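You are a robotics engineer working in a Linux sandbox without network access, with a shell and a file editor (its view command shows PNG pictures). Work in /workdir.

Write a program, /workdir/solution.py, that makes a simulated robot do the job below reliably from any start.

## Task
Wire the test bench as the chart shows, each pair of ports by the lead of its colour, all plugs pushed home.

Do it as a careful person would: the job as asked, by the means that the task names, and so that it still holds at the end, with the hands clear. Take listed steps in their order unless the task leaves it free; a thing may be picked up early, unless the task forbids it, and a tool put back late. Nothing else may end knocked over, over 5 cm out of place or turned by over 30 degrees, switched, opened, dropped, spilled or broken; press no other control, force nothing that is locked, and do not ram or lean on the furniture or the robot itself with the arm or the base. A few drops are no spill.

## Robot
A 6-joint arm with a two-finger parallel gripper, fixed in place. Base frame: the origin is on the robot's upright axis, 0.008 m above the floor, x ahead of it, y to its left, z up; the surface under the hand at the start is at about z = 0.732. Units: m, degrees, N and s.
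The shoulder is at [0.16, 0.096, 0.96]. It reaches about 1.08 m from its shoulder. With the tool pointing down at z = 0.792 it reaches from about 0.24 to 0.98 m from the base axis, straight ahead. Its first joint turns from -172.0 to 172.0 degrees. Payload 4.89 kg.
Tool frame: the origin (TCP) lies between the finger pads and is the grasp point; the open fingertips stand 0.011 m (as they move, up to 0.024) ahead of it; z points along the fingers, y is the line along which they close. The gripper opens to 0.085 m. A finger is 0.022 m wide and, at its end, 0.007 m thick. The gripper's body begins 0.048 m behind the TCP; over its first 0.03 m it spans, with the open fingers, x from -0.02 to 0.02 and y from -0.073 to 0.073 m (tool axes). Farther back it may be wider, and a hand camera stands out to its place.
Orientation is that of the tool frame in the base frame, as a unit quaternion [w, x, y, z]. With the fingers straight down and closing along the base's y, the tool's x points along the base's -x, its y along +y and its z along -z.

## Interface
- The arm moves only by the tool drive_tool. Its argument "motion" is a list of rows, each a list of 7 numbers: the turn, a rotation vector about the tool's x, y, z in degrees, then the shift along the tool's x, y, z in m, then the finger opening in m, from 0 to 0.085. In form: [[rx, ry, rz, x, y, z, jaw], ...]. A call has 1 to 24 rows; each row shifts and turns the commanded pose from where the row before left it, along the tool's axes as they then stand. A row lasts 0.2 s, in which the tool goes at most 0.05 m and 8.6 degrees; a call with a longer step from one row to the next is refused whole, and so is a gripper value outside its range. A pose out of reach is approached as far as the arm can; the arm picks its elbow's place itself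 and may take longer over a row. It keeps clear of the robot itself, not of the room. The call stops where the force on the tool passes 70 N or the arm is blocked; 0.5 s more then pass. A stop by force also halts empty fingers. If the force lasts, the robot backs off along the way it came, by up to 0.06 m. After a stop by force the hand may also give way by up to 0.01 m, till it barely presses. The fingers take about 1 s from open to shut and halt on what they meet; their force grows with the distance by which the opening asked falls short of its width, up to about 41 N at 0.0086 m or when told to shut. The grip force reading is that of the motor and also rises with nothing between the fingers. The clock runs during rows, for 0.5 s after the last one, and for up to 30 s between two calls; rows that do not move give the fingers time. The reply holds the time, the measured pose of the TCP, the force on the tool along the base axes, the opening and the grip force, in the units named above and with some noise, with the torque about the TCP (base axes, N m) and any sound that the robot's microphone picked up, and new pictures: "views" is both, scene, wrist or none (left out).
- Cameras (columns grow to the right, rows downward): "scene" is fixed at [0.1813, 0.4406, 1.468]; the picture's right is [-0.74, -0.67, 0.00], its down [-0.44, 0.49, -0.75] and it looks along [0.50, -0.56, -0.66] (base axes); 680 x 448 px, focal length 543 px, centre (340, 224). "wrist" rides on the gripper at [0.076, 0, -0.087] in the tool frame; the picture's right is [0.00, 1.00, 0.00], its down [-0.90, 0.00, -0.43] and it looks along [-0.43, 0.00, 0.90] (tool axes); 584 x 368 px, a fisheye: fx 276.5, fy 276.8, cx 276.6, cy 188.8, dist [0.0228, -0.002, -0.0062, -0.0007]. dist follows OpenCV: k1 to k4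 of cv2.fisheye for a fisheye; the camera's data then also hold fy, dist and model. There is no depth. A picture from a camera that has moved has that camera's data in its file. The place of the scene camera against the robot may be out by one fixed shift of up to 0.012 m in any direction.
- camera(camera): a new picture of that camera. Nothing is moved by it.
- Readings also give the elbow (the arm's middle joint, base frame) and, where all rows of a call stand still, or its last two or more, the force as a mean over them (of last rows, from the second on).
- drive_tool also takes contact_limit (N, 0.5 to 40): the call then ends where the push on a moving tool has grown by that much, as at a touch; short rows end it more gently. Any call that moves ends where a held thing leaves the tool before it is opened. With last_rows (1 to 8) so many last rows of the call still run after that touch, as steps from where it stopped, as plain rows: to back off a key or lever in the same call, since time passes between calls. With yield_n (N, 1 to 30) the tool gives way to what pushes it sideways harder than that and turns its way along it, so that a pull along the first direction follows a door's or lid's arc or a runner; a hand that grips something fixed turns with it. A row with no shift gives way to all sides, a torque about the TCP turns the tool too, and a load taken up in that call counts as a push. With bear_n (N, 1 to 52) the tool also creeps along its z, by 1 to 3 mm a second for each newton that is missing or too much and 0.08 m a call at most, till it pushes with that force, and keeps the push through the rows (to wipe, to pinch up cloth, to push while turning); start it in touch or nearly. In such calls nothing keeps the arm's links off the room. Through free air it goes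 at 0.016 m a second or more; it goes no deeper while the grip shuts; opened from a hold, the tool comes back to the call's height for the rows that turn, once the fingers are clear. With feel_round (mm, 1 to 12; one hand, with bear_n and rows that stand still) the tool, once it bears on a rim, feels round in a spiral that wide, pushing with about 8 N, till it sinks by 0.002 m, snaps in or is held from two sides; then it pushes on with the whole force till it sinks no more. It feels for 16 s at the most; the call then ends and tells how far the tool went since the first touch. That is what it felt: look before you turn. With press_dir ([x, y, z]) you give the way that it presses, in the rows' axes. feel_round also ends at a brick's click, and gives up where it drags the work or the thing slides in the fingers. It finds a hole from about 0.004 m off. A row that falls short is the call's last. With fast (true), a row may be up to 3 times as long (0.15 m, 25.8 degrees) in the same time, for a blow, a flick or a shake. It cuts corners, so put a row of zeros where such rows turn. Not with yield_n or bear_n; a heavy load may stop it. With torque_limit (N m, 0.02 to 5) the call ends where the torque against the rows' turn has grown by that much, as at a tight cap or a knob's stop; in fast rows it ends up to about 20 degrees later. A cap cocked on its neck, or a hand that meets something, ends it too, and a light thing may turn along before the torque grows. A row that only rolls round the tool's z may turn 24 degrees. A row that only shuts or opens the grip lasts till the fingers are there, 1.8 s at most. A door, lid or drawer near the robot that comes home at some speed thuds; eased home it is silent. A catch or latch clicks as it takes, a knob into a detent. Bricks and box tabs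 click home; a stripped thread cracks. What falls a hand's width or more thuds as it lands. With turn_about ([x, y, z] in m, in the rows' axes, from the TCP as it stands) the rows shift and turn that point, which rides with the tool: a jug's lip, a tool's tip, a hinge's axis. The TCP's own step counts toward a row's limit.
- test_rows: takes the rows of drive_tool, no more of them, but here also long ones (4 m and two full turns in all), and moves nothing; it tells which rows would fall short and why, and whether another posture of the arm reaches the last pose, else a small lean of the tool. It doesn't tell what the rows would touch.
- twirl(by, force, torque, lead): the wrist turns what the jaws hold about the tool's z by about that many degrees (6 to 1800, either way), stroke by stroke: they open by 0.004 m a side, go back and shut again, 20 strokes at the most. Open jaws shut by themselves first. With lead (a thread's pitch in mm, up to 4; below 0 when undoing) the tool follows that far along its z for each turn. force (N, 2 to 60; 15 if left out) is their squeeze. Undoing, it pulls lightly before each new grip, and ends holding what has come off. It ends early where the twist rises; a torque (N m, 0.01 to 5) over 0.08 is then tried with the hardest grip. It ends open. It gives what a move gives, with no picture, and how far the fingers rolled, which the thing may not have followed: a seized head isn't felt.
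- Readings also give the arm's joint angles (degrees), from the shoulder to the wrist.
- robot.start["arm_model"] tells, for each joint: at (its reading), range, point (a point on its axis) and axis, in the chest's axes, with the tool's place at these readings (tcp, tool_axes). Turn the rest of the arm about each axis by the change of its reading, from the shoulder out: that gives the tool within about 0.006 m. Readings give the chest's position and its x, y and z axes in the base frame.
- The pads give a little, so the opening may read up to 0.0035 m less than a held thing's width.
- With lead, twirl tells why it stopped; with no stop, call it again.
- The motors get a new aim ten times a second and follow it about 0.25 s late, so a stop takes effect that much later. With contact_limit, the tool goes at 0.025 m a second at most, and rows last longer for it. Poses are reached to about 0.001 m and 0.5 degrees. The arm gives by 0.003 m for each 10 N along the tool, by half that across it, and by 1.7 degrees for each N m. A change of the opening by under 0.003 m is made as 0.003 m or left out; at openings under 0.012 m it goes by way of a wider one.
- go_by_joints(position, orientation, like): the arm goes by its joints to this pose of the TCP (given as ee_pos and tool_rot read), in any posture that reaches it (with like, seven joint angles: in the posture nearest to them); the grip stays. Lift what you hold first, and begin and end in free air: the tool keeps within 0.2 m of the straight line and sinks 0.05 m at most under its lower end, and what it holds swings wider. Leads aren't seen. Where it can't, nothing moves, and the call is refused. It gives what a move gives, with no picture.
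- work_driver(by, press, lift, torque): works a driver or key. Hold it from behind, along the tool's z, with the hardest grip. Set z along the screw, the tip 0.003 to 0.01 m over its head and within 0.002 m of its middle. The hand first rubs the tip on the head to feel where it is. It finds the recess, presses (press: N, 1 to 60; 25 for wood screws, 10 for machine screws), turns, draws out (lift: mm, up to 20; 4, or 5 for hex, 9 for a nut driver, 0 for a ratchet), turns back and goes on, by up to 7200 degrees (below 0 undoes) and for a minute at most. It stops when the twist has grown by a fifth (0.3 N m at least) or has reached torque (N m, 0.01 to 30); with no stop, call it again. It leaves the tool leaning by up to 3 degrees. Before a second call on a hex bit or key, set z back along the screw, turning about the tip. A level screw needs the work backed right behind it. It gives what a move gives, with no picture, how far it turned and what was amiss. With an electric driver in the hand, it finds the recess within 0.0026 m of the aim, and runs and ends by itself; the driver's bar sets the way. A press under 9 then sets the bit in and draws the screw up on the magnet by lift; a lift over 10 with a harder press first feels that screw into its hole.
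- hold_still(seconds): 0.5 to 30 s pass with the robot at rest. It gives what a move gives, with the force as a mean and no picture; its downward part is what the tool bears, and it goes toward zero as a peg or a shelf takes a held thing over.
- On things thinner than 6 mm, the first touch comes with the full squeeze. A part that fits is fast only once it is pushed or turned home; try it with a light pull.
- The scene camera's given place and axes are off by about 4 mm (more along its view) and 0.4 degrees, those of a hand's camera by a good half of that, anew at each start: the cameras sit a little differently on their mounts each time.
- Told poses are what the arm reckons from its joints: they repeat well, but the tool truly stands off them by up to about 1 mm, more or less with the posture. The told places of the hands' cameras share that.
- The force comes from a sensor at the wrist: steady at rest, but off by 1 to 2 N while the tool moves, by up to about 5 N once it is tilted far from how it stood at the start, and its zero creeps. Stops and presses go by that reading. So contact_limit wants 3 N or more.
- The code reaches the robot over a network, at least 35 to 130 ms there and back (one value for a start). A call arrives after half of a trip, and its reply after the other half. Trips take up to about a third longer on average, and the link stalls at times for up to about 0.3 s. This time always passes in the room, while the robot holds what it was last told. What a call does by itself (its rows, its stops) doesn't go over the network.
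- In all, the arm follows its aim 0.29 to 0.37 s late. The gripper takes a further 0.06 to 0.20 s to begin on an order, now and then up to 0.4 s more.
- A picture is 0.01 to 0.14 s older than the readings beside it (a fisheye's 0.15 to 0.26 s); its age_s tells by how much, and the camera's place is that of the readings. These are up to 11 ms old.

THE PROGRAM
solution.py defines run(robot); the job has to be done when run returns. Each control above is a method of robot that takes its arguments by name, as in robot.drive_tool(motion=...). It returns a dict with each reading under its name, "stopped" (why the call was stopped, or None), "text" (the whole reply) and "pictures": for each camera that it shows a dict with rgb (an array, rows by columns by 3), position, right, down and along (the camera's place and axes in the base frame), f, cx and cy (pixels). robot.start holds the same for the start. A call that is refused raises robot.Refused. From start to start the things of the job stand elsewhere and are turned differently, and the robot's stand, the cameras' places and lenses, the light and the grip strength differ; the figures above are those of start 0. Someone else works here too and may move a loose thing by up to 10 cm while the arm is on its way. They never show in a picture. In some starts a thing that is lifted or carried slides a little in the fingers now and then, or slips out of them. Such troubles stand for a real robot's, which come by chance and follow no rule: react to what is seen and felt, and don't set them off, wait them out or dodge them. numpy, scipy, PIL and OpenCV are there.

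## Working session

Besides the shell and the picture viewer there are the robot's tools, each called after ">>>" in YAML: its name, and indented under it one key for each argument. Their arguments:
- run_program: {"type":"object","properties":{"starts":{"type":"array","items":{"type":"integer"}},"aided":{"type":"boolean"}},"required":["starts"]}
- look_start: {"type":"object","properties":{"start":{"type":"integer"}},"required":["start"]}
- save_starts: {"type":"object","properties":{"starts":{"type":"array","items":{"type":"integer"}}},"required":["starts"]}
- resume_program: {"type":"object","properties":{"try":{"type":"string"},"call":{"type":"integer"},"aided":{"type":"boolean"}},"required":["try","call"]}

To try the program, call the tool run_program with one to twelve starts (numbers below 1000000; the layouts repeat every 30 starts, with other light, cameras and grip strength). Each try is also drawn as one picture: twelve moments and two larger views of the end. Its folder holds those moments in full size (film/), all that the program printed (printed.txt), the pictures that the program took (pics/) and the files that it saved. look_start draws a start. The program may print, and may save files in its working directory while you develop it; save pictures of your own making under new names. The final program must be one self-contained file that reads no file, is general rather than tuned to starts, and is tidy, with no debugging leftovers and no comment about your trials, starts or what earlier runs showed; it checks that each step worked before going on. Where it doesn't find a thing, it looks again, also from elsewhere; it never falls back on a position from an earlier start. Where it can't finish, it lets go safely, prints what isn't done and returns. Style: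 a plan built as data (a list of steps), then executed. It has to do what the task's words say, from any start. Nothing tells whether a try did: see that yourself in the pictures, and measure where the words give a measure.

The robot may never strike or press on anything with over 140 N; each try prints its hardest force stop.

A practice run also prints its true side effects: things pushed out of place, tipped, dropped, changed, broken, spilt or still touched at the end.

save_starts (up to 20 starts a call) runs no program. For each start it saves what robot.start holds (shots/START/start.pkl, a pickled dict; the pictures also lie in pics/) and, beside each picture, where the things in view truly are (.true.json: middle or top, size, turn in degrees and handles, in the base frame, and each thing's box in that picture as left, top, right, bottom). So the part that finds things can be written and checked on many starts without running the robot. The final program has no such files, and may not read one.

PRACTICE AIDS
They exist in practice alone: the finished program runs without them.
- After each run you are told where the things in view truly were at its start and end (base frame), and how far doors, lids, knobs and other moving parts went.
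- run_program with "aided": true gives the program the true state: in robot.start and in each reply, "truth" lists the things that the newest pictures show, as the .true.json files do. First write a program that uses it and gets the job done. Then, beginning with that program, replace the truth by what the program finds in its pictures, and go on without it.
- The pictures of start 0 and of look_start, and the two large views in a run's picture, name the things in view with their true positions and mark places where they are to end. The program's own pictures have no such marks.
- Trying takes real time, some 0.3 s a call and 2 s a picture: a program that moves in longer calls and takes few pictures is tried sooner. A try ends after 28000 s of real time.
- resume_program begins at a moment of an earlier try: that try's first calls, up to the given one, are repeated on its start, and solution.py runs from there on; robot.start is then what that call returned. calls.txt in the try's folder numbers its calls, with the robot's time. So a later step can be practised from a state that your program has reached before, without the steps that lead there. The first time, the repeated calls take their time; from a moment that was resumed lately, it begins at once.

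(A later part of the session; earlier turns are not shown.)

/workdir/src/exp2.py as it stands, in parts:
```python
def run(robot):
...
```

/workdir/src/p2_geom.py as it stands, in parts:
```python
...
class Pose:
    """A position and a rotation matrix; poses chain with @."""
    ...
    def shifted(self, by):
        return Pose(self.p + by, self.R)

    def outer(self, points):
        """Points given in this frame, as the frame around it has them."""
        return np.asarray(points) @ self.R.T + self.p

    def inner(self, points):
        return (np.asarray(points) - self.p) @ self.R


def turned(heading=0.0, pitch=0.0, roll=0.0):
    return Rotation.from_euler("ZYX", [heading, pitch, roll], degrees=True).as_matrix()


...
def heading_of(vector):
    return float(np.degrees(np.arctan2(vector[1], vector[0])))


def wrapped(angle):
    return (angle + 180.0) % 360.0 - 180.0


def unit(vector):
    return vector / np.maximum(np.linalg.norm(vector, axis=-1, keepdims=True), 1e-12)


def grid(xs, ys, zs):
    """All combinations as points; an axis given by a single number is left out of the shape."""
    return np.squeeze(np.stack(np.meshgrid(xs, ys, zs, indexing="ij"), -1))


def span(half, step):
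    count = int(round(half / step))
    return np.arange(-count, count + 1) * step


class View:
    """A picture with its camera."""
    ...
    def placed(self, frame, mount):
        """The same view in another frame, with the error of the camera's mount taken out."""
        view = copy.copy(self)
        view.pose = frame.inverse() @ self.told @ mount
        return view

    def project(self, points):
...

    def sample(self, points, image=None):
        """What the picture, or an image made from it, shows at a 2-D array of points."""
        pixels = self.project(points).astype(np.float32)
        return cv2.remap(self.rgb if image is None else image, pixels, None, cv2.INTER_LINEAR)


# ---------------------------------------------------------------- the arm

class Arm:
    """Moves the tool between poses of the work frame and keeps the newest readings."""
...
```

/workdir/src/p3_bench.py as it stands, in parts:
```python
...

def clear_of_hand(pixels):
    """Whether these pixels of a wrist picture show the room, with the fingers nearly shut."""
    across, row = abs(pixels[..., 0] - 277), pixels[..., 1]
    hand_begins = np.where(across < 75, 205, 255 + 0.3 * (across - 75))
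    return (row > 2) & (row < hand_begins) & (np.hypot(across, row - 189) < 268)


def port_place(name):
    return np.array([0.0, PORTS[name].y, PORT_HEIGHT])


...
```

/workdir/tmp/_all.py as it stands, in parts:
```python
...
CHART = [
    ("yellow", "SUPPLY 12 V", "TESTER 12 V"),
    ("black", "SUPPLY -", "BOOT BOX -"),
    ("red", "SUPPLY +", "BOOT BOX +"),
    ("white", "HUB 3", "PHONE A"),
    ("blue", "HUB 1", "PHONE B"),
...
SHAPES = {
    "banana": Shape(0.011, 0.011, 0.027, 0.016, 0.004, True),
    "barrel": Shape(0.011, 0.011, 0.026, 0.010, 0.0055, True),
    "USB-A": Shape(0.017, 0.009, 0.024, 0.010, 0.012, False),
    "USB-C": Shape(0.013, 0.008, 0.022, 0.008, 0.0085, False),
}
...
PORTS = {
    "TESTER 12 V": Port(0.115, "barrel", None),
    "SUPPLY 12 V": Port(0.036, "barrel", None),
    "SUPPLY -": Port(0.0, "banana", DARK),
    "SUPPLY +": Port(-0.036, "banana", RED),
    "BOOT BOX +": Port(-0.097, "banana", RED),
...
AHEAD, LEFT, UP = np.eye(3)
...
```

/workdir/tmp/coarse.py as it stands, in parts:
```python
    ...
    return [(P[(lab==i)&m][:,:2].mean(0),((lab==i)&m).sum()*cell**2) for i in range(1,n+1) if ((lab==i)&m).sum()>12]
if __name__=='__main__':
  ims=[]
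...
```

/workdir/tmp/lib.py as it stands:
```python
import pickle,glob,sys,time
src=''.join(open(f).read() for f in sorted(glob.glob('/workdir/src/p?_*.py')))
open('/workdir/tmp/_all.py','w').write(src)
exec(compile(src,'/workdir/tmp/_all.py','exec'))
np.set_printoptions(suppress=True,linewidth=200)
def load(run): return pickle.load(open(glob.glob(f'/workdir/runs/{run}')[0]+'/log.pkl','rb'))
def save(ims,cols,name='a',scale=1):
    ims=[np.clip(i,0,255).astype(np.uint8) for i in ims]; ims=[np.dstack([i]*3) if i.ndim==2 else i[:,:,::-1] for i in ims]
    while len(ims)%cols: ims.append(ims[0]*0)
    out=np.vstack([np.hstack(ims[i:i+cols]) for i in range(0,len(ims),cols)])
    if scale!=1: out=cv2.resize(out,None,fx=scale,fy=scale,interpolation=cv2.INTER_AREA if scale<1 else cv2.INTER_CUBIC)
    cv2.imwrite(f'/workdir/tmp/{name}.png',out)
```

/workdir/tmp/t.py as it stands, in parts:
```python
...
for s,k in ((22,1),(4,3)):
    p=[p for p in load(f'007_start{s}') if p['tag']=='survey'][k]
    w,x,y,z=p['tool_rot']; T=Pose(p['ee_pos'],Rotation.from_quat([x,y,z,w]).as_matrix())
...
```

View /workdir/tmp/a.png

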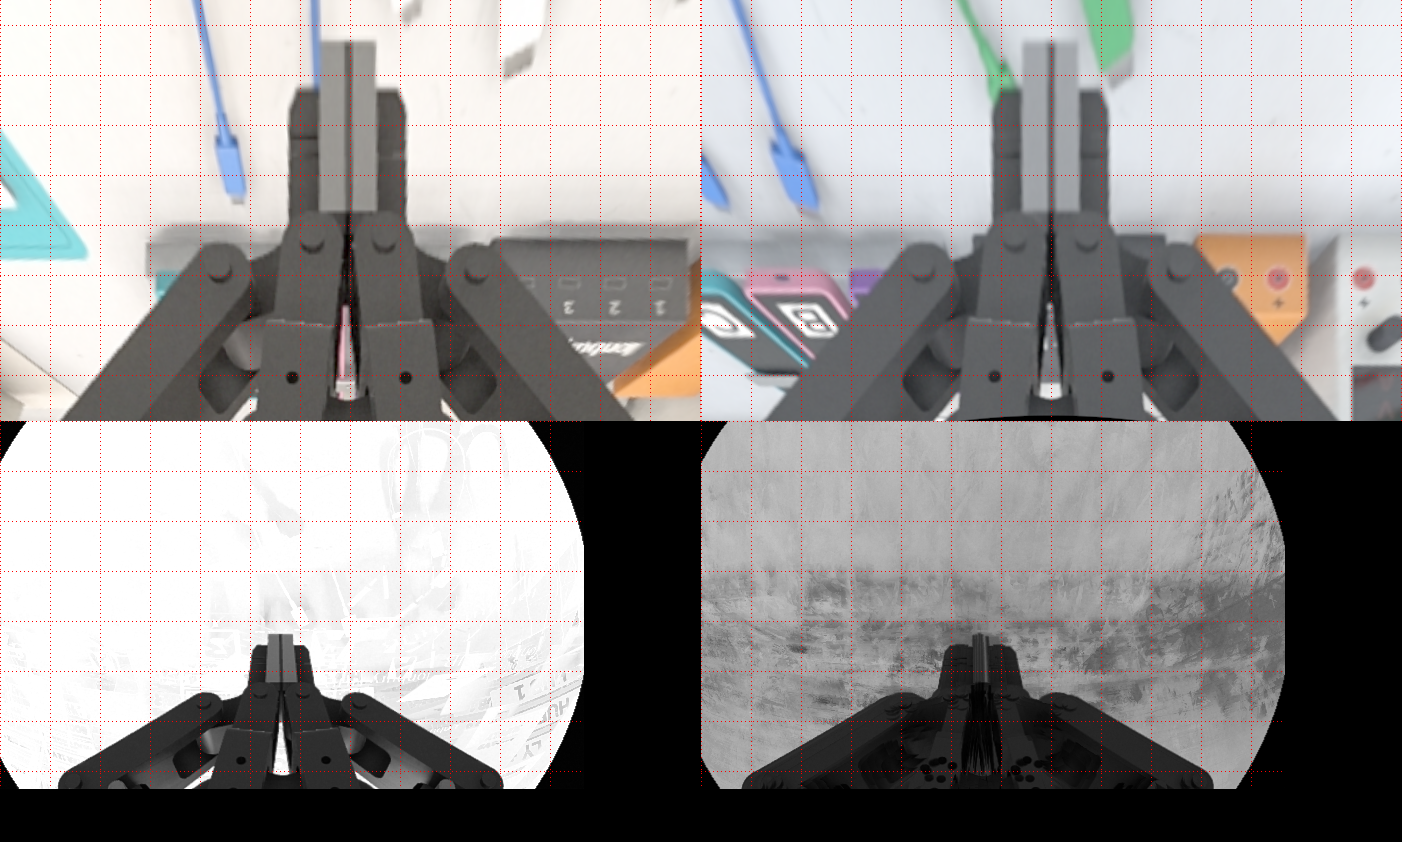

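```bash
cd /workdir; python3 - <<'E'
s=open('src/p3_bench.py').read()
a=s.index('def clear_of_hand'); b=s.index('def port_place')
s=s[:a]+s[b:]
open('src/p3_bench.py','w').write(s)
s=open('src/p2_geom.py').read()
s=s.replace('''    def sample(self, points, image=None):''','''    def pixels(self):
        rows, columns = np.indices(self.rgb.shape[:2])
        return np.dstack([columns, rows])

    def rays(self):
        """The direction of each pixel of a fisheye picture."""
        offset = (self.pixels() - self.centre) / self.focal
        angles = np.linspace(0.0, 1.4, 200)
        bent = angles * np.polyval(self.lens, angles ** 2)
        angle = np.interp(np.linalg.norm(offset, axis=-1, keepdims=True), bent, angles)
        return np.dstack([unit(offset) * np.sin(angle), np.cos(angle)]) @ self.pose.R.T

    def sample(self, points, image=None):''')
s=s.replace('''

# ---------------------------------------------------------------- the arm''','''

def clear_of_hand(pixels, jaw=0.0):
    """Whether these pixels of a wrist picture show the room rather than the hand or the lens's rim."""
    column, row = pixels[..., 0] - 278, pixels[..., 1]
    hand_begins = np.interp(abs(column) - 1200 * jaw, [42, 50, 90, 240], [206, 258, 264, 350])
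    return (row > 1) & (row < hand_begins) & (abs(column) < 275) & (np.hypot(column, row - 189) < 290)


# ---------------------------------------------------------------- the arm''')
open('src/p2_geom.py','w').write(s)
E
cat > src/p4_leads.py <<'E'


# ---------------------------------------------------------------- seeing the leads

COLOURS = [colour for colour, _, _ in CHART]
HUES = {"red": (0, 20), "yellow": (49, 16), "green": (132, 26), "blue": (220, 20)}
CELL = 0.002
Plug = namedtuple("Plug", "colour kind pose on_edge score")


def blurred(image, sigma):
    return cv2.GaussianBlur(image.astype(np.float32), (0, 0), sigma)


def ramp(value, zero, one):
    return np.clip((value - zero) / (one - zero), 0.0, 1.0)


class LeadView:
    """A wrist view of the table that tells for each pixel how much it looks like each lead."""

    def __init__(self, view, jaw=0.0):
        self.view = view
        rays = view.rays()
        table_x = view.pose.p[0] + rays[..., 0] * view.pose.p[2] / np.maximum(-rays[..., 2], 0.05)
        self.valid = clear_of_hand(view.pixels(), jaw) & (table_x < -0.001) & (rays[..., 2] < -0.35)
        rgb = blurred(view.rgb, 0.6)
        samples = rgb[self.valid][::7]
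        table = np.median(samples[samples.sum(1) >= np.median(samples.sum(1))], 0)
        hue, saturation, value = cv2.split(cv2.cvtColor(rgb / table, cv2.COLOR_RGB2HSV))
        self.maps = {colour: ramp(saturation, 0.13, 0.53) * (abs(wrapped(hue - middle)) < spread) * (value > 0.2)
                     for colour, (middle, spread) in HUES.items()}
        self.maps["black"] = ramp(value, 0.72, 0.38) * ramp(saturation, 0.42, 0.28)
        plain = ndimage.binary_erosion(self.valid & (saturation < 0.2) & (value > 0.5), np.ones((3, 3)))
        self.maps["white"] = self._whiteness(rgb, plain, table_x)
        self.taken = np.max(list(self.maps.values()), 0)

    @staticmethod
    def _whiteness(rgb, plain, table_x):
        """The white lead is a little brighter and warmer than the table around it."""
        def local(image, sigma):
            return blurred(image * plain, sigma) / (blurred(plain, sigma) + 1e-4)

        light = 0.37 * np.log((rgb + 8) / (290 - rgb)).mean(-1)
        strips = (np.clip(-table_x / CELL, 0, 30).astype(int) + 1) * plain
        light -= np.nan_to_num(ndimage.median(light[:, ::3], strips[:, ::3], np.arange(32)))[strips]
        warmth = np.log((rgb[..., :2].mean(-1) + 8) / (rgb[..., 2] + 8))
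        warmer = np.clip(local(warmth, 1.0) - local(warmth, 14), -0.02, 0.03) * (rgb.max(-1) < 240)
        return plain * ramp(1.1 * light - 0.5 * local(light, 4) - 0.6 * local(light, 18) + 1.2 * warmer, 0.02, 0.09)


def carve(lead_views):
    """The cells of space that the views agree are taken, with their likeness to each lead."""
    middles = [lead_view.view.pose.p for lead_view in lead_views]
    low, high = np.min(middles, 0) - 0.16, np.max(middles, 0) + 0.16
    cells = grid(np.arange(-CELL, low[0], -CELL), np.arange(low[1], high[1], CELL), np.arange(CELL, 0.052, CELL)).reshape(-1, 3)
    seen, empty = np.zeros((2, len(cells)), np.int8)

    def lookup(lead_view, points):
        near = np.flatnonzero(abs(points[:, 1] - lead_view.view.pose.p[1]) < 0.24)
        height, width = lead_view.valid.shape
        column, row = np.clip(np.rint(lead_view.view.project(points[near])), 0, [width - 1, height - 1]).astype(int).T
        valid = lead_view.valid[row, column]
        return near[valid], (row[valid], column[valid])

    for lead_view in lead_views:
        index, pixels = lookup(lead_view, cells)
        seen[index] += 1
        empty[index] += lead_view.taken[pixels] < 0.4
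        cells, seen, empty = (a[empty < 2] for a in (cells, seen, empty))
    keep = (seen >= 2) & (empty <= (seen >= 5))
    cells, seen = cells[keep], seen[keep]
    likeness = np.zeros((len(cells), len(COLOURS)))
    for lead_view in lead_views:
        index, pixels = lookup(lead_view, cells)
        likeness[index] += np.column_stack([lead_view.maps[colour][pixels] for colour in COLOURS])
    likeness /= seen[:, None]
    keep = (likeness.max(1) > 0.42) & (likeness.max(1) > 0.6 * likeness.sum(1))
    return cells[keep], likeness[keep]


def ring(x, radius):
    angles = np.linspace(0, 2 * np.pi, 16, endpoint=False)
    return np.column_stack([np.full(16, x), radius * np.cos(angles), radius * np.sin(angles)])


def cross_section(kind, on_edge):
    """Width and height of a plug as it lies."""
    shape = SHAPES[kind]
    return (shape.height, shape.width) if on_edge else (shape.width, shape.height)


def plug_parts(kind, on_edge=False):
    """The corners of a plug's convex parts: body, strain relief, pin, and where the cord may run."""
    shape, (width, height) = SHAPES[kind], cross_section(kind, on_edge)
    if shape.round:
        body = np.vstack([ring(0, width / 2), ring(-shape.length, width / 2)])
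    else:
        body = grid([0, -shape.length], [-width / 2, width / 2], [0.0007 - height / 2, height / 2 - 0.0007]).reshape(-1, 3)
    relief = np.vstack([ring(-shape.length, 0.0032), ring(-shape.length - 0.01, 0.0024)])
    pin = np.vstack([ring(x, shape.pin_width / 2 + 0.001) for x in (0, shape.pin + 0.001)])
    cord = np.vstack([ring(-shape.length - 0.009, 0.004), ring(-shape.length - 0.02, 0.008)])
    return body, relief, pin, cord


def outline_distances(view, pose, parts, pixels):
    """For each convex part, how many pixels each of the pixels lies outside its outline."""
    origin, *ends = view.project(pose.outer(np.vstack([np.zeros(3), 0.001 * np.eye(3)]) - 0.012 * AHEAD))
    edges = np.array([np.arctan2(*(end - origin)[::-1]) for end in ends])
    angles = np.r_[edges[0] + np.arange(12) * np.pi / 6, edges[1:] + np.pi / 2, edges[1:] - np.pi / 2]
    normals = np.column_stack([np.cos(angles), np.sin(angles)])
    along = normals @ pixels.T
    return [(along - (normals @ view.project(pose.outer(part)).T).max(1)[:, None]).max(0) for part in parts]


def outside_plug(plug, points):
    """How far points lie outside the plug, its pin and its strain relief."""
    shape, (width, height) = SHAPES[plug.kind], cross_section(plug.kind, plug.on_edge)
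    x, y, z = plug.pose.inner(points).T
    half = np.where(x > 0.002, shape.pin_width / 2, np.where(x > -shape.length - 0.003, width / 2, 0.0035))
    return np.max([x - shape.pin, -x - shape.length - 0.01, abs(y) - half, abs(z) - height / 2], 0)


def fit_plug(lead_views, guess, slack=0.004):
    """The plug near the guess whose outline fits the views best, with a score up to 1."""
    parts, shape = plug_parts(guess.kind, guess.on_edge), SHAPES[guess.kind]
    resting = cross_section(guess.kind, guess.on_edge)[1] / 2

    def windows_at(pose, margin):
        windows = []
        for lead_view in sorted(lead_views, key=lambda v: np.linalg.norm(v.view.pose.p - pose.p)):
            view = lead_view.view
            corners = view.project(pose.outer(np.vstack(parts[:2])))
            reach = margin * view.focal[0] / np.linalg.norm(view.pose.p - pose.p)
            low = np.maximum(corners.min(0) - reach, 0).astype(int)
            high = np.maximum(corners.max(0) + reach + 2, 0).astype(int)
            pixels = np.argwhere(lead_view.valid[low[1]:high[1], low[0]:high[0]].T) + low
            body, relief, pin, cord = outline_distances(view, pose, parts, pixels)
            if (body < 0).sum() < 90:
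                continue
            keep = (np.minimum(body, relief) < reach) & (cord > 0)
            if guess.colour not in HUES:  # the metal may look black or white
                keep &= (pin > 0) | (body < -1)
            at = tuple(pixels[keep].T[::-1])
            own = lead_view.maps[guess.colour][at]
            windows.append((view, pixels[keep], own, ramp(lead_view.taken[at] - own, 0.6, 0.2)))
            if len(windows) == 4:
                break
        return windows

    def pose_of(x):
        return Pose(x[:3] / 1000, turned(x[3], x[4])) @ Pose(shape.length / 2 * AHEAD)

    def distances(pose, view, pixels):
        return np.minimum(*outline_distances(view, pose, parts[:2], pixels))

    def residuals(x):
        pose = pose_of(x)
        misfit = [(ramp(distances(pose, view, pixels), 1.1, -1.1) - own) * bare for view, pixels, own, bare in windows]
        return np.concatenate(misfit + [[0.8 * (x[2] - 1000 * resting), 0.35 * x[4]]])

    axis = guess.pose.R[:, 0]
    x = np.r_[1000 * guess.pose.outer(-shape.length / 2 * AHEAD), heading_of(axis), -np.degrees(np.arcsin(axis[2]))]
    for margin, rounds in ((slack, 5), (0.003, 3)):
        windows = windows_at(pose_of(x), margin)
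        if not windows:
            return guess._replace(score=0.0)
        for _ in range(rounds):
            now = residuals(x)
            slopes = np.array([(residuals(x + nudge) - now) / 0.05 for nudge in 0.05 * np.eye(5)])
            x -= np.clip(np.linalg.solve(slopes @ slopes.T + 0.05 * np.eye(5), slopes @ now), -4, 4)
    distance = np.concatenate([distances(pose_of(x), view, pixels) for view, pixels, _, _ in windows])
    own, bare = (np.concatenate([window[i] for window in windows]) for i in (2, 3))
    inside, around = distance < -0.7, (distance > 0.7) & (distance < 3)
    filled = np.maximum(ramp(own, 0.2, 0.6), 0.6 * (1 - bare))[inside].sum() / (inside.sum() + 1)
    spilled = ramp(own, 0.4, 0.8)[around].sum() / (around.sum() + 1)
    return guess._replace(pose=pose_of(x), score=float(filled - spilled))


def plug_guesses(cells, likeness, count):
    """Middle and heading of the places where the cells of one lead look most like a plug."""
    if len(cells) < 20:
        return []
    corner = cells[:, :2].min(0) - 0.03
    index = np.rint((cells[:, :2] - corner) / CELL).astype(int)
    plan = np.zeros(index.max(0) + 16, np.float32)
    np.maximum.at(plan, tuple(index.T), ramp(likeness, 0.3, 0.7))
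    headings, scores = np.arange(0, 360, 10), []
    for heading in headings:
        x, y, _ = np.moveaxis(grid(span(0.03, CELL), span(0.03, CELL), 0.0) @ turned(heading), -1, 0)
        body, cord = (abs(x) < 0.011) & (abs(y) < 0.005), (abs(x + 0.02) < 0.006) & (abs(y) < 0.0015)
        bare = (abs(x + 0.02) < 0.004) & (abs(abs(y) - 0.007) < 0.002) | (abs(x) < 0.011) & (abs(abs(y) - 0.012) < 0.002)
        beyond = (abs(x - 0.023) < 0.006) & (abs(y) < 0.003)
        kernel = body / body.sum() + 0.4 * cord / cord.sum() - 0.7 * bare / bare.sum() - 0.3 * beyond / beyond.sum()
        scores.append(cv2.filter2D(plan, -1, kernel))
    best, turn = np.max(scores, 0), np.argmax(scores, 0)
    guesses = []
    while len(guesses) < count and best.max() > 0.72:
        i, j = np.unravel_index(best.argmax(), best.shape)
        middle = corner + CELL * np.array([i, j])
        heights = cells[np.linalg.norm(cells[:, :2] - middle, axis=1) < 0.014, 2]
        guesses.append((np.array([*middle, np.percentile(heights, 30)]), headings[turn[i, j]]))
        cv2.ellipse(best, (int(j), int(i)), (4, 10), -float(headings[turn[i, j]]), 0, 360, 0, -1)
    return guesses


def find_plugs(lead_views, cells, likeness, colour, kinds):
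    """At most one plug for each of the kinds, among the cells of one lead."""
    fits = []
    for middle, heading in plug_guesses(cells, likeness, len(kinds) + 2):
        for turn, on_edge in ((0, False), (180, False), (0, True)):
            tries = [fit_plug(lead_views, Plug(colour, kind, Pose(middle, turned(heading + turn)) @ Pose(SHAPES[kind].length / 2 * AHEAD), on_edge, 0.0))
                     for kind in set(kinds) if not (on_edge and SHAPES[kind].round)]
            fits += tries
            if any(plug.score > 0.9 for plug in tries):
                break
    plugs, wanted, used = [], list(kinds), []
    for plug in sorted(fits, key=lambda plug: -plug.score):
        middle = plug.pose.outer([[-0.012, 0, 0]])
        if plug.score > 0.72 and all(outside_plug(other, middle)[0] > 0.002 for other in used):
            used.append(plug)
            if plug.kind in wanted:
                wanted.remove(plug.kind)
                plugs.append(plug)
    return plugs
E
cat > tmp/ev.py <<'E'
from lib import *
RGB=dict(yellow=(230,200,0),black=(0,0,0),red=(220,30,30),white=(255,255,255),blue=(30,80,230),green=(20,160,50))
def lviews(L,dz=0): return [LeadView(View(p).placed(Pose(*p['frame']).shifted(dz*UP),Pose(*p['mount'])),p['jaw']) for p in L]
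def topimg(cells,cols,plugs,sc=1000):
    im=np.full((int(.4*sc),int(.96*sc),3),130,np.uint8)
    def px(P): P=np.atleast_2d(P); return np.rint(np.c_[(.28-P[:,1])*sc,(.01-P[:,0])*sc]).astype(int)
    o=np.argsort(cells[:,2])
    for q,c,z in zip(px(cells[o]),cols[o],cells[o,2]):
        cv2.rectangle(im,(q[0]-1,q[1]-1),(int(q[0]+sc/500-2),int(q[1]+sc/500-2)),RGB[COLOURS[c]] if z<.021 or (q[0]//2+q[1]//2)%2 else (255,0,255),-1)
    for p in plugs:
        s=SHAPES[p.kind]; w=cross_section(p.kind,p.on_edge)[0]/2
        q=px(p.pose.outer([[0,w,0],[s.pin,0,0],[0,-w,0],[-s.length,-w,0],[-s.length,w,0]])); cv2.polylines(im,[q],True,(0,255,255),1)
        cv2.putText(im,'%.2f'%p.score,tuple(int(v) for v in q[1]+[-12,-4]),0,.35,(0,255,255))
    return im,px
def truth_err(p,T,fr):
    s=SHAPES[p.kind]; c=p.pose.outer((s.pin-s.length)/2*AHEAD)
    T=[t for t in T if t['name']==p.colour+' plug' and abs(t['size'][2]-s.pin-s.length)<.0015]
    if not T: return None
    t=min(T,key=lambda t:np.linalg.norm(fr.inner(t['centre'])-c))
    return np.r_[(c-fr.inner(t['centre']))@p.pose.R*1000,(heading_of((fr@p.pose).R[:,0])-t['yaw'])%180-90,-np.degrees(np.arcsin(p.pose.R[2,0])),t['tilt']-90]
if __name__=='__main__':
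  ims=[];E={}
  for s in map(int,sys.argv[1:]):
    L=[p for p in load(f'007_start{s}') if p['tag']=='survey']; t0=time.time()
    V=lviews(L,-.001); t1=time.time(); cells,lk=carve(V); t2=time.time(); col=lk.argmax(1); plugs=[]
    for i,(c,a,b) in enumerate(CHART): plugs+=find_plugs(V,cells[col==i],lk[col==i,i],c,[PORTS[a].kind,PORTS[b].kind])
    print(s,len(cells),len(plugs),np.round([t1-t0,t2-t1,time.time()-t2],1),'min score',round(min(p.score for p in plugs),2))
    T=sum([p['truth'] for p in L],[]); fr=Pose(*L[0]['frame']).shifted(-.001*UP)
    for p in plugs:
        e=truth_err(p,T,fr)
        if e is not None:
            E.setdefault((p.colour,p.kind),[]).append(e)
            if abs(e[:3]).max()>1.8 or abs(e[3:]).max()>2.5: print('   ',p.colour,p.kind,p.on_edge,round(p.score,2),e.round(1))
    ims.append(topimg(cells,col,plugs)[0])
  for k,e in E.items(): print(k,np.median(e,0).round(1),np.std(e,0).round(1))
  save(ims,2)
E
python3 tmp/ev.py 1 4 8 14 15 20 22 24
```

```text
1 99355 11 [0.8 0.9 2.5] min score 0.95
    white USB-C False 0.95 [-7.2 50.8  4.1 -2.9 -0.8 -1. ]
    green USB-A False 0.97 [ 0.9 -0.1 -1.3 -0.3  1.5 -3. ]
    green USB-C False 0.96 [ 0.9  0.  -0.9  0.2  0.  -3. ]
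4 38649 11 [0.8 0.9 2.5] min score 0.91
    black banana False 0.91 [172.5 265.7  -0.8 -13.6   0.2   0. ]
    white USB-C True 0.93 [ 0.7 -0.5  1.8 -0.4  3.3 -8. ]
8 41237 11 [0.7 0.8 2.5] min score 0.91
    white USB-C True 0.91 [ 1.4  0.2  2.9 -0.6 -0.   0. ]
    green USB-A False 0.99 [-0.5  0.8  0.9  0.2 -0.2 -3. ]
    green USB-C False 0.98 [-0.1 -0.  -0.2  0.5  4.2 -6. ]
14 90577 11 [0.7 0.9 2.6] min score 0.93
    yellow barrel False 0.99 [-0.8  0.1 -1.1  0.9  2.  -3. ]
    black banana False 1.0 [-0.8 -1.1 -2.2 -0.1  1.5 -2. ]
    red banana False 1.0 [-0.6 -1.9  0.3 -0.7 -0.6  0. ]
    red banana False 1.0 [-1.3 -2.   0.2 -0.5 -0.7  0. ]
    white USB-C False 0.93 [ 5.9 49.5  2.7  4.  -1.9  0. ]
15 109553 11 [0.8 0.9 2.4] min score 0.95
    white USB-C False 0.95 [ 0.6 52.3  3.3  1.2 -2.2  0. ]
20 68092 10 [0.7 0.9 1.9] min score 0.93
    black banana False 0.99 [-0.1 -0.5 -1.8 -0.5 -0.2  0. ]
    black banana False 0.99 [ 0.2 -0.1 -1.8  0.   0.2  0. ]
    red banana False 1.0 [ 0.7  0.2 -0.5 -0.3  2.4 -3. ]
    white USB-C False 0.93 [-0.5 52.1  4.   0.8 -1.   0. ]
    green USB-C False 0.95 [ 0.  51.7  0.5  0.1  0.4  0. ]
22 98716 11 [0.7 0.8 2.3] min score 0.91
    black banana False 0.98 [ 195.  -107.6    0.1   74.1   -0.2    0. ]
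    white USB-C False 0.91 [30.7 43.6  4.  -4.9  0.2 -3. ]
24 36018 10 [0.7 0.9 2.3] min score 0.95
    white USB-C False 0.95 [-3.6 53.1  4.2 -3.2 -1.9  0. ]
    green USB-C False 0.98 [ 0.9 50.9  0.9  0.6 -0.8  0. ]
('yellow', 'barrel') [ 0.8 -0.1 -0.4  0.  -0.6  0. ] [0.7 0.5 0.5 0.3 0.7 0.8]
('black', 'banana') [ 0.2 -0.4 -1.4 -0.1 -0.2  0. ] [60.9 71.   0.6 18.5  0.7  0.7]
('red', 'banana') [ 0.2  0.   0.  -0.1 -0.4  0. ] [0.6 0.8 0.5 0.4 1.  0.8]
('white', 'USB-C') [ 0.6 50.1  3.7 -0.5 -0.9  0. ] [10.9 22.   0.8  2.7  1.7  2.6]
('green', 'USB-A') [ 0.2 -0.1 -1.1 -0.  -0.3  0. ] [1.  0.7 0.8 0.5 0.9 1.4]
('green', 'USB-C') [ 0.5  0.1 -0.9  0.3  0.1  0. ] [ 0.8 22.2  0.9  0.5  1.5  2.1]
```

View /workdir/tmp/a.png

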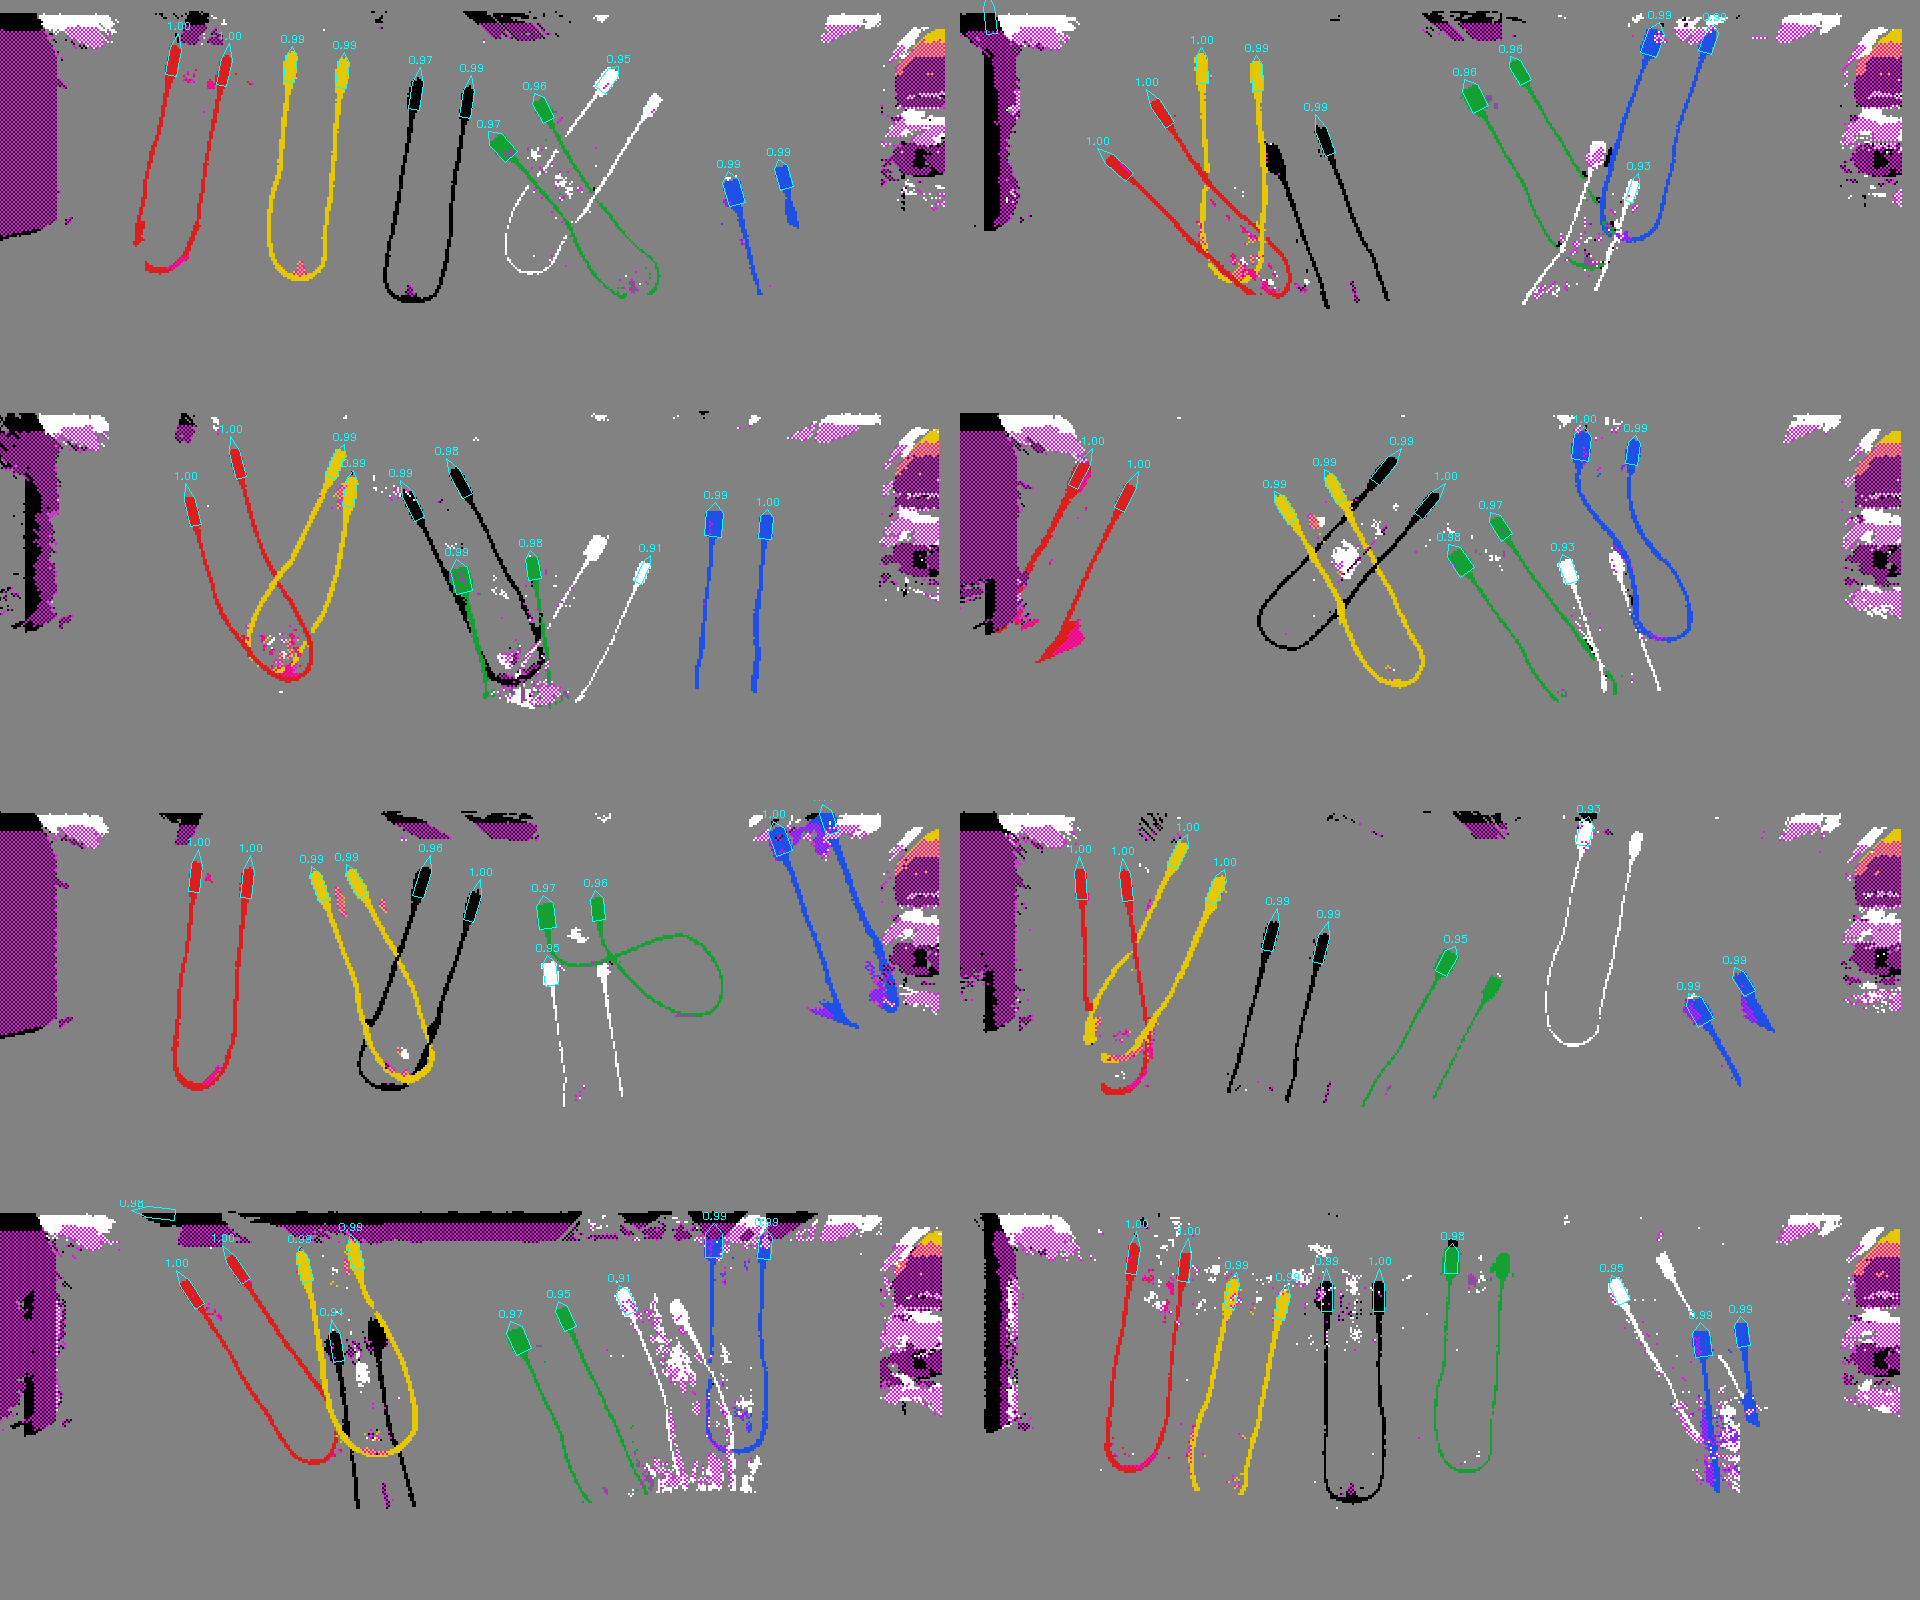

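```bash
cd /workdir; cat > tmp/t.py <<'E'
from ev import *
ims=[]
for s,k,c in ((22,1,(-.11,-.39)),(22,2,(-.07,-.39)),(20,2,(-.05,-.36)),(14,5,(-.13,-.1)),(4,1,(-.16,-.38)),(24,6,(-.06,-.06))):
    L=[p for p in load(f'007_start{s}') if p['tag']=='survey']; v=lviews([L[k]],-.001)[0]
    x,y=v.view.project([*c,0]).astype(int); sl=(slice(y-55,y+55),slice(x-60,x+60))
    m=np.dstack([v.maps['white'],v.maps['white']*.6+v.taken*.4,np.maximum(v.maps['white'],v.maps['black'])])*255
    ims+=[v.view.rgb[sl],m[sl]]
save(ims,4,scale=3)
E
python3 tmp/t.py
```

```text
(no output)
```

View /workdir/tmp/a.png

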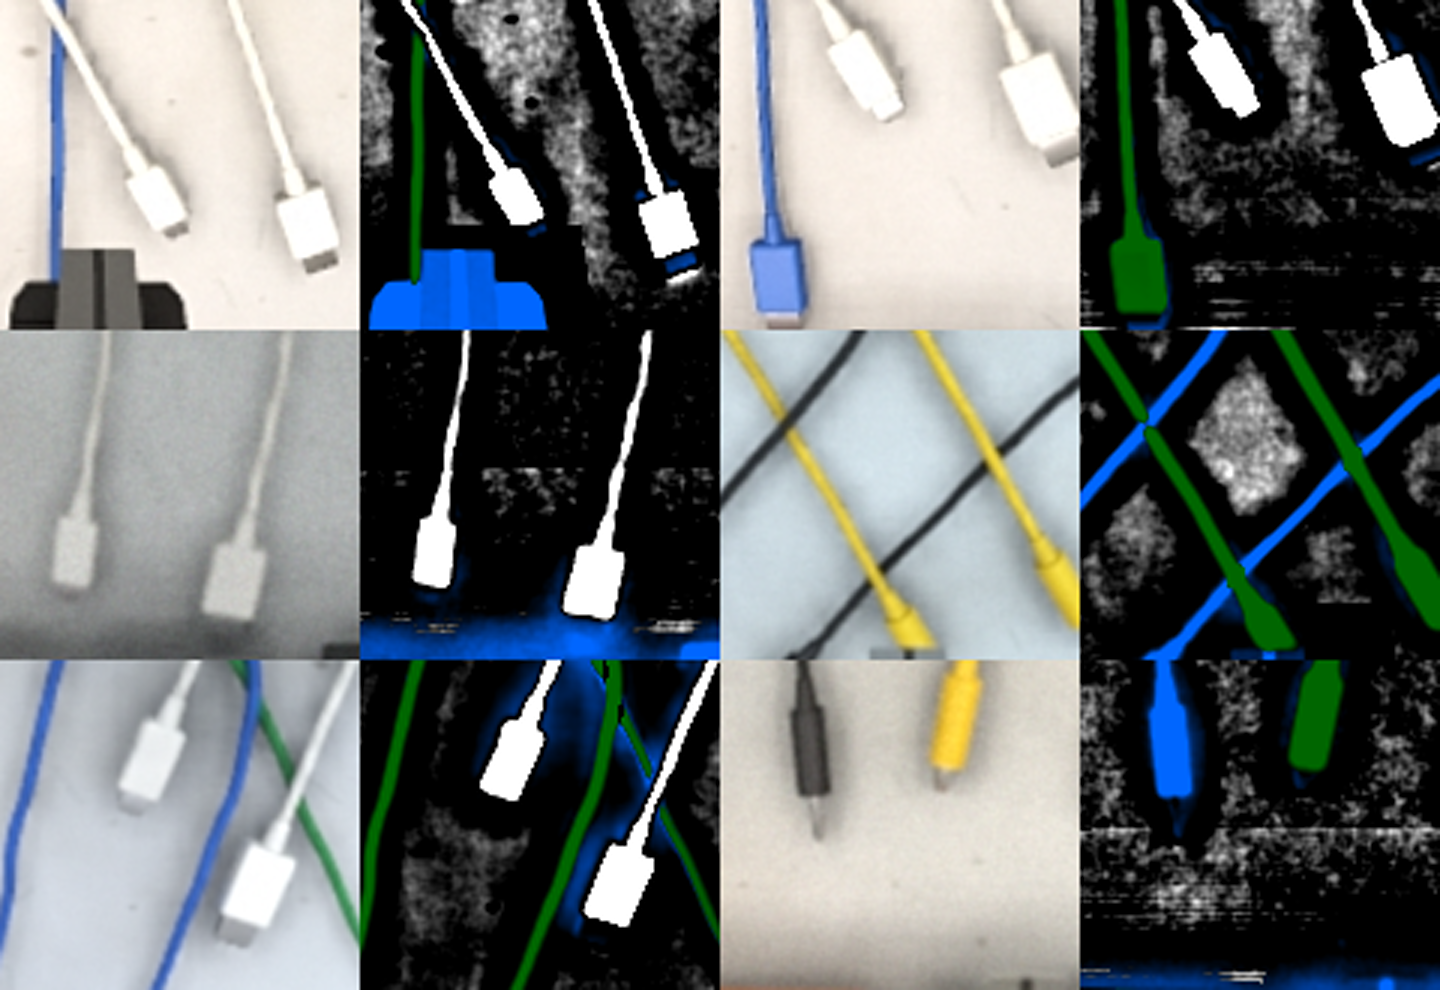

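```bash
cd /workdir; cat > tmp/ed.py <<'E'
def sub(f,a,b):
    f='/workdir/src/'+f; s=open(f).read(); assert s.count(a)==1,(s.count(a),a); open(f,'w').write(s.replace(a,b))
def cut(f,a,b,new):
    f='/workdir/src/'+f; s=open(f).read(); assert s.count(a)==1,(s.count(a),a); i=s.index(a); j=s.index(b,i+1) if b else len(s); open(f,'w').write(s[:i]+new+s[j:])
E
cd tmp; python3 - <<'E'
from ed import *
cut('p4_leads.py','        hue, saturation, value = cv2.split','def carve','''        hue, saturation, value = cv2.split(cv2.cvtColor(rgb / table, cv2.COLOR_RGB2HSV))
        grey = self.valid & (saturation < 0.2)

        def shade(image):
            """How the bare table darkens toward the devices."""
            strips = np.where(grey & (abs(rays[..., 1]) < 0.6), np.minimum(-table_x / 0.003, 12).astype(int) + 1, 0)[:, ::3]
            present = np.unique(strips)[1:]
            return np.interp(-table_x / 0.003, present - 0.5, ndimage.median(image[:, ::3], strips, present))

        value = value / np.clip(shade(value), 0.4, 1.0)
        self.maps = {colour: ramp(saturation, 0.13, 0.53) * (abs(wrapped(hue - middle)) < spread) * (value > 0.2)
                     for colour, (middle, spread) in HUES.items()}
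        self.maps["black"] = ramp(value, 0.64, 0.38) * ramp(saturation, 0.40, 0.26)
        plain = ndimage.binary_erosion(grey & (value > 0.55), np.ones((3, 3)))
        light = 0.37 * np.log((rgb + 8) / (290 - rgb)).mean(-1)
        self.maps["white"] = self._whiteness(rgb, light - shade(light), plain)
        self.taken = np.max(list(self.maps.values()), 0)

    @staticmethod
    def _whiteness(rgb, light, plain):
        """The white lead is a little brighter and warmer than the table, and has sharp edges."""
        def local(image, sigma):
            return blurred(image * plain, sigma) / (blurred(plain, sigma) + 1e-4)

        warmth = np.log((rgb[..., :2].mean(-1) + 8) / (rgb[..., 2] + 8))
        warmer = np.clip(local(warmth, 1.0) - local(warmth, 14), -0.02, 0.03) * (rgb.max(-1) < 240)
        ridge = light - local(light, 4)
        white = plain * ramp(0.5 * ridge + 0.6 * (light - local(light, 18)) + 1.2 * warmer, 0.025, 0.11)
        edges = blurred(ridge * plain, 0.8) > 0.06
        return white * ndimage.binary_dilation(ndimage.binary_dilation(edges & (white > 0.9), iterations=20, mask=white > 0.5))


''')
cut('p4_leads.py','    inside, around = distance','def plug_guesses','''    model = ramp(distance, 1.1, -1.1)
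    misfit = ramp(abs(model - own), 0.15, 0.85) * bare + 0.3 * model * (1 - bare)
    return guess._replace(pose=pose_of(x), score=float(1 - misfit.sum() / (model.sum() + 1)))


''')
sub('p4_leads.py','''    resting = cross_section(guess.kind, guess.on_edge)[1] / 2
''','''    resting = cross_section(guess.kind, guess.on_edge)[1] / 2
    if guess.colour == "white":  # its shaded lower part doesn't stand out from the table
        parts[0][:, 2] = np.maximum(parts[0][:, 2], 0.001)
''')
sub('p4_leads.py','''            if (body < 0).sum() < 90:
''','''            if (body < 0).sum() < 0.6 * cv2.contourArea(cv2.convexHull(corners[:len(parts[0])].astype(np.float32))) + 20:
''')
sub('p4_leads.py','plug.score > 0.72','plug.score > 0.6')
sub('p4_leads.py','np.arange(low[1], high[1], CELL)','np.arange(max(low[1], -0.61), min(high[1], 0.205), CELL)')
E
cd ..; python3 tmp/ev.py 1 4 8 14 15 20 22 24; python3 -c "
import cv2; cv2.imwrite('tmp/a.png',cv2.resize(cv2.imread('tmp/a.png'),None,fx=.75,fy=.75,interpolation=cv2.INTER_AREA))"
```

```text
1 11453 12 [1.1 0.8 2.3] min score 0.81
    white USB-C False 0.81 [ 0.9 -0.   0.6  0.   2.7 -1. ]
    green USB-A False 0.91 [ 0.8 -0.  -1.  -0.1  1.3 -3. ]
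    green USB-C True 0.88 [ 0.6  0.4 -0.4  0.7  1.1 -3. ]
4 12573 11 [1.  0.8 2.7] min score 0.84
    black banana False 0.87 [ 0.5  0.2 -2.   1.6  0.4  0. ]
    white USB-C False 0.84 [ 0.1 -0.5 -0.1 -0.6  4.7 -8. ]
    green USB-C False 0.9 [-1.3 52.9 -0.8 -1.3  0.9  0. ]
8 12520 12 [0.9 0.8 2.3] min score 0.82
    green USB-A False 0.94 [-0.6  0.7  1.1 -0.3  0.  -3. ]
    green USB-C False 0.9 [-0.2  0.2  0.3  1.   3.4 -6. ]
14 13461 12 [1.  0.8 2.6] min score 0.8
    yellow barrel False 0.96 [-0.8  0.1 -1.1  0.9  2.  -3. ]
    black banana False 0.95 [-0.9 -1.  -2.1 -0.1  1.4 -2. ]
    red banana False 0.96 [-1.4 -2.   0.3 -0.6 -0.8  0. ]
    red banana False 0.96 [-0.6 -1.9  0.3 -0.7 -0.7  0. ]
15 12568 11 [1.  0.8 2.5] min score 0.83
    white USB-C False 0.83 [ 0.3 52.3  1.7  1.   0.4  0. ]
20 11264 11 [0.9 0.8 2.4] min score 0.83
    black banana False 0.97 [ 0.2 -0.1 -1.8 -0.1  0.2  0. ]
    red banana False 0.99 [ 0.7  0.2 -0.5 -0.3  2.4 -3. ]
    white USB-A False 0.84 [ 0.8 -0.2  0.3  0.6  3.   0. ]
    white USB-C False 0.83 [0.3 0.  0.9 0.6 3.5 0. ]
    green USB-C False 0.89 [ 0.  51.7  0.6  0.1  0.3  0. ]
22 13673 11 [0.9 0.8 2.3] min score 0.83
    white USB-A False 0.83 [ 1.1 -0.6  0.9  0.2  3.6  0. ]
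24 11816 11 [0.9 0.8 2.3] min score 0.83
    green USB-C False 0.93 [ 0.7 50.9  1.   0.3 -0.7  0. ]
('yellow', 'barrel') [ 0.8 -0.1 -0.4  0.  -0.6  0. ] [0.7 0.5 0.5 0.3 0.7 0.8]
('black', 'banana') [ 0.2 -0.4 -1.4 -0.1 -0.3  0. ] [0.6 0.6 0.6 0.6 0.8 0.7]
('red', 'banana') [ 0.2  0.   0.  -0.1 -0.4  0. ] [0.6 0.8 0.5 0.4 1.  0.8]
('white', 'USB-A') [0.5 0.  0.3 0.2 1.5 0. ] [0.7 0.3 0.4 0.2 1.3 0.7]
('white', 'USB-C') [ 0.3  0.   0.9 -0.1  1.5  0. ] [ 0.7 18.3  0.6  0.5  1.5  2.8]
('green', 'USB-A') [ 0.8 -0.  -0.5 -0.1  0.   0. ] [1.  0.7 0.8 0.5 1.  1.5]
('green', 'USB-C') [ 0.2  0.4 -0.3  0.1  0.5  0. ] [ 0.8 25.1  0.7  0.7  1.2  2.1]
```

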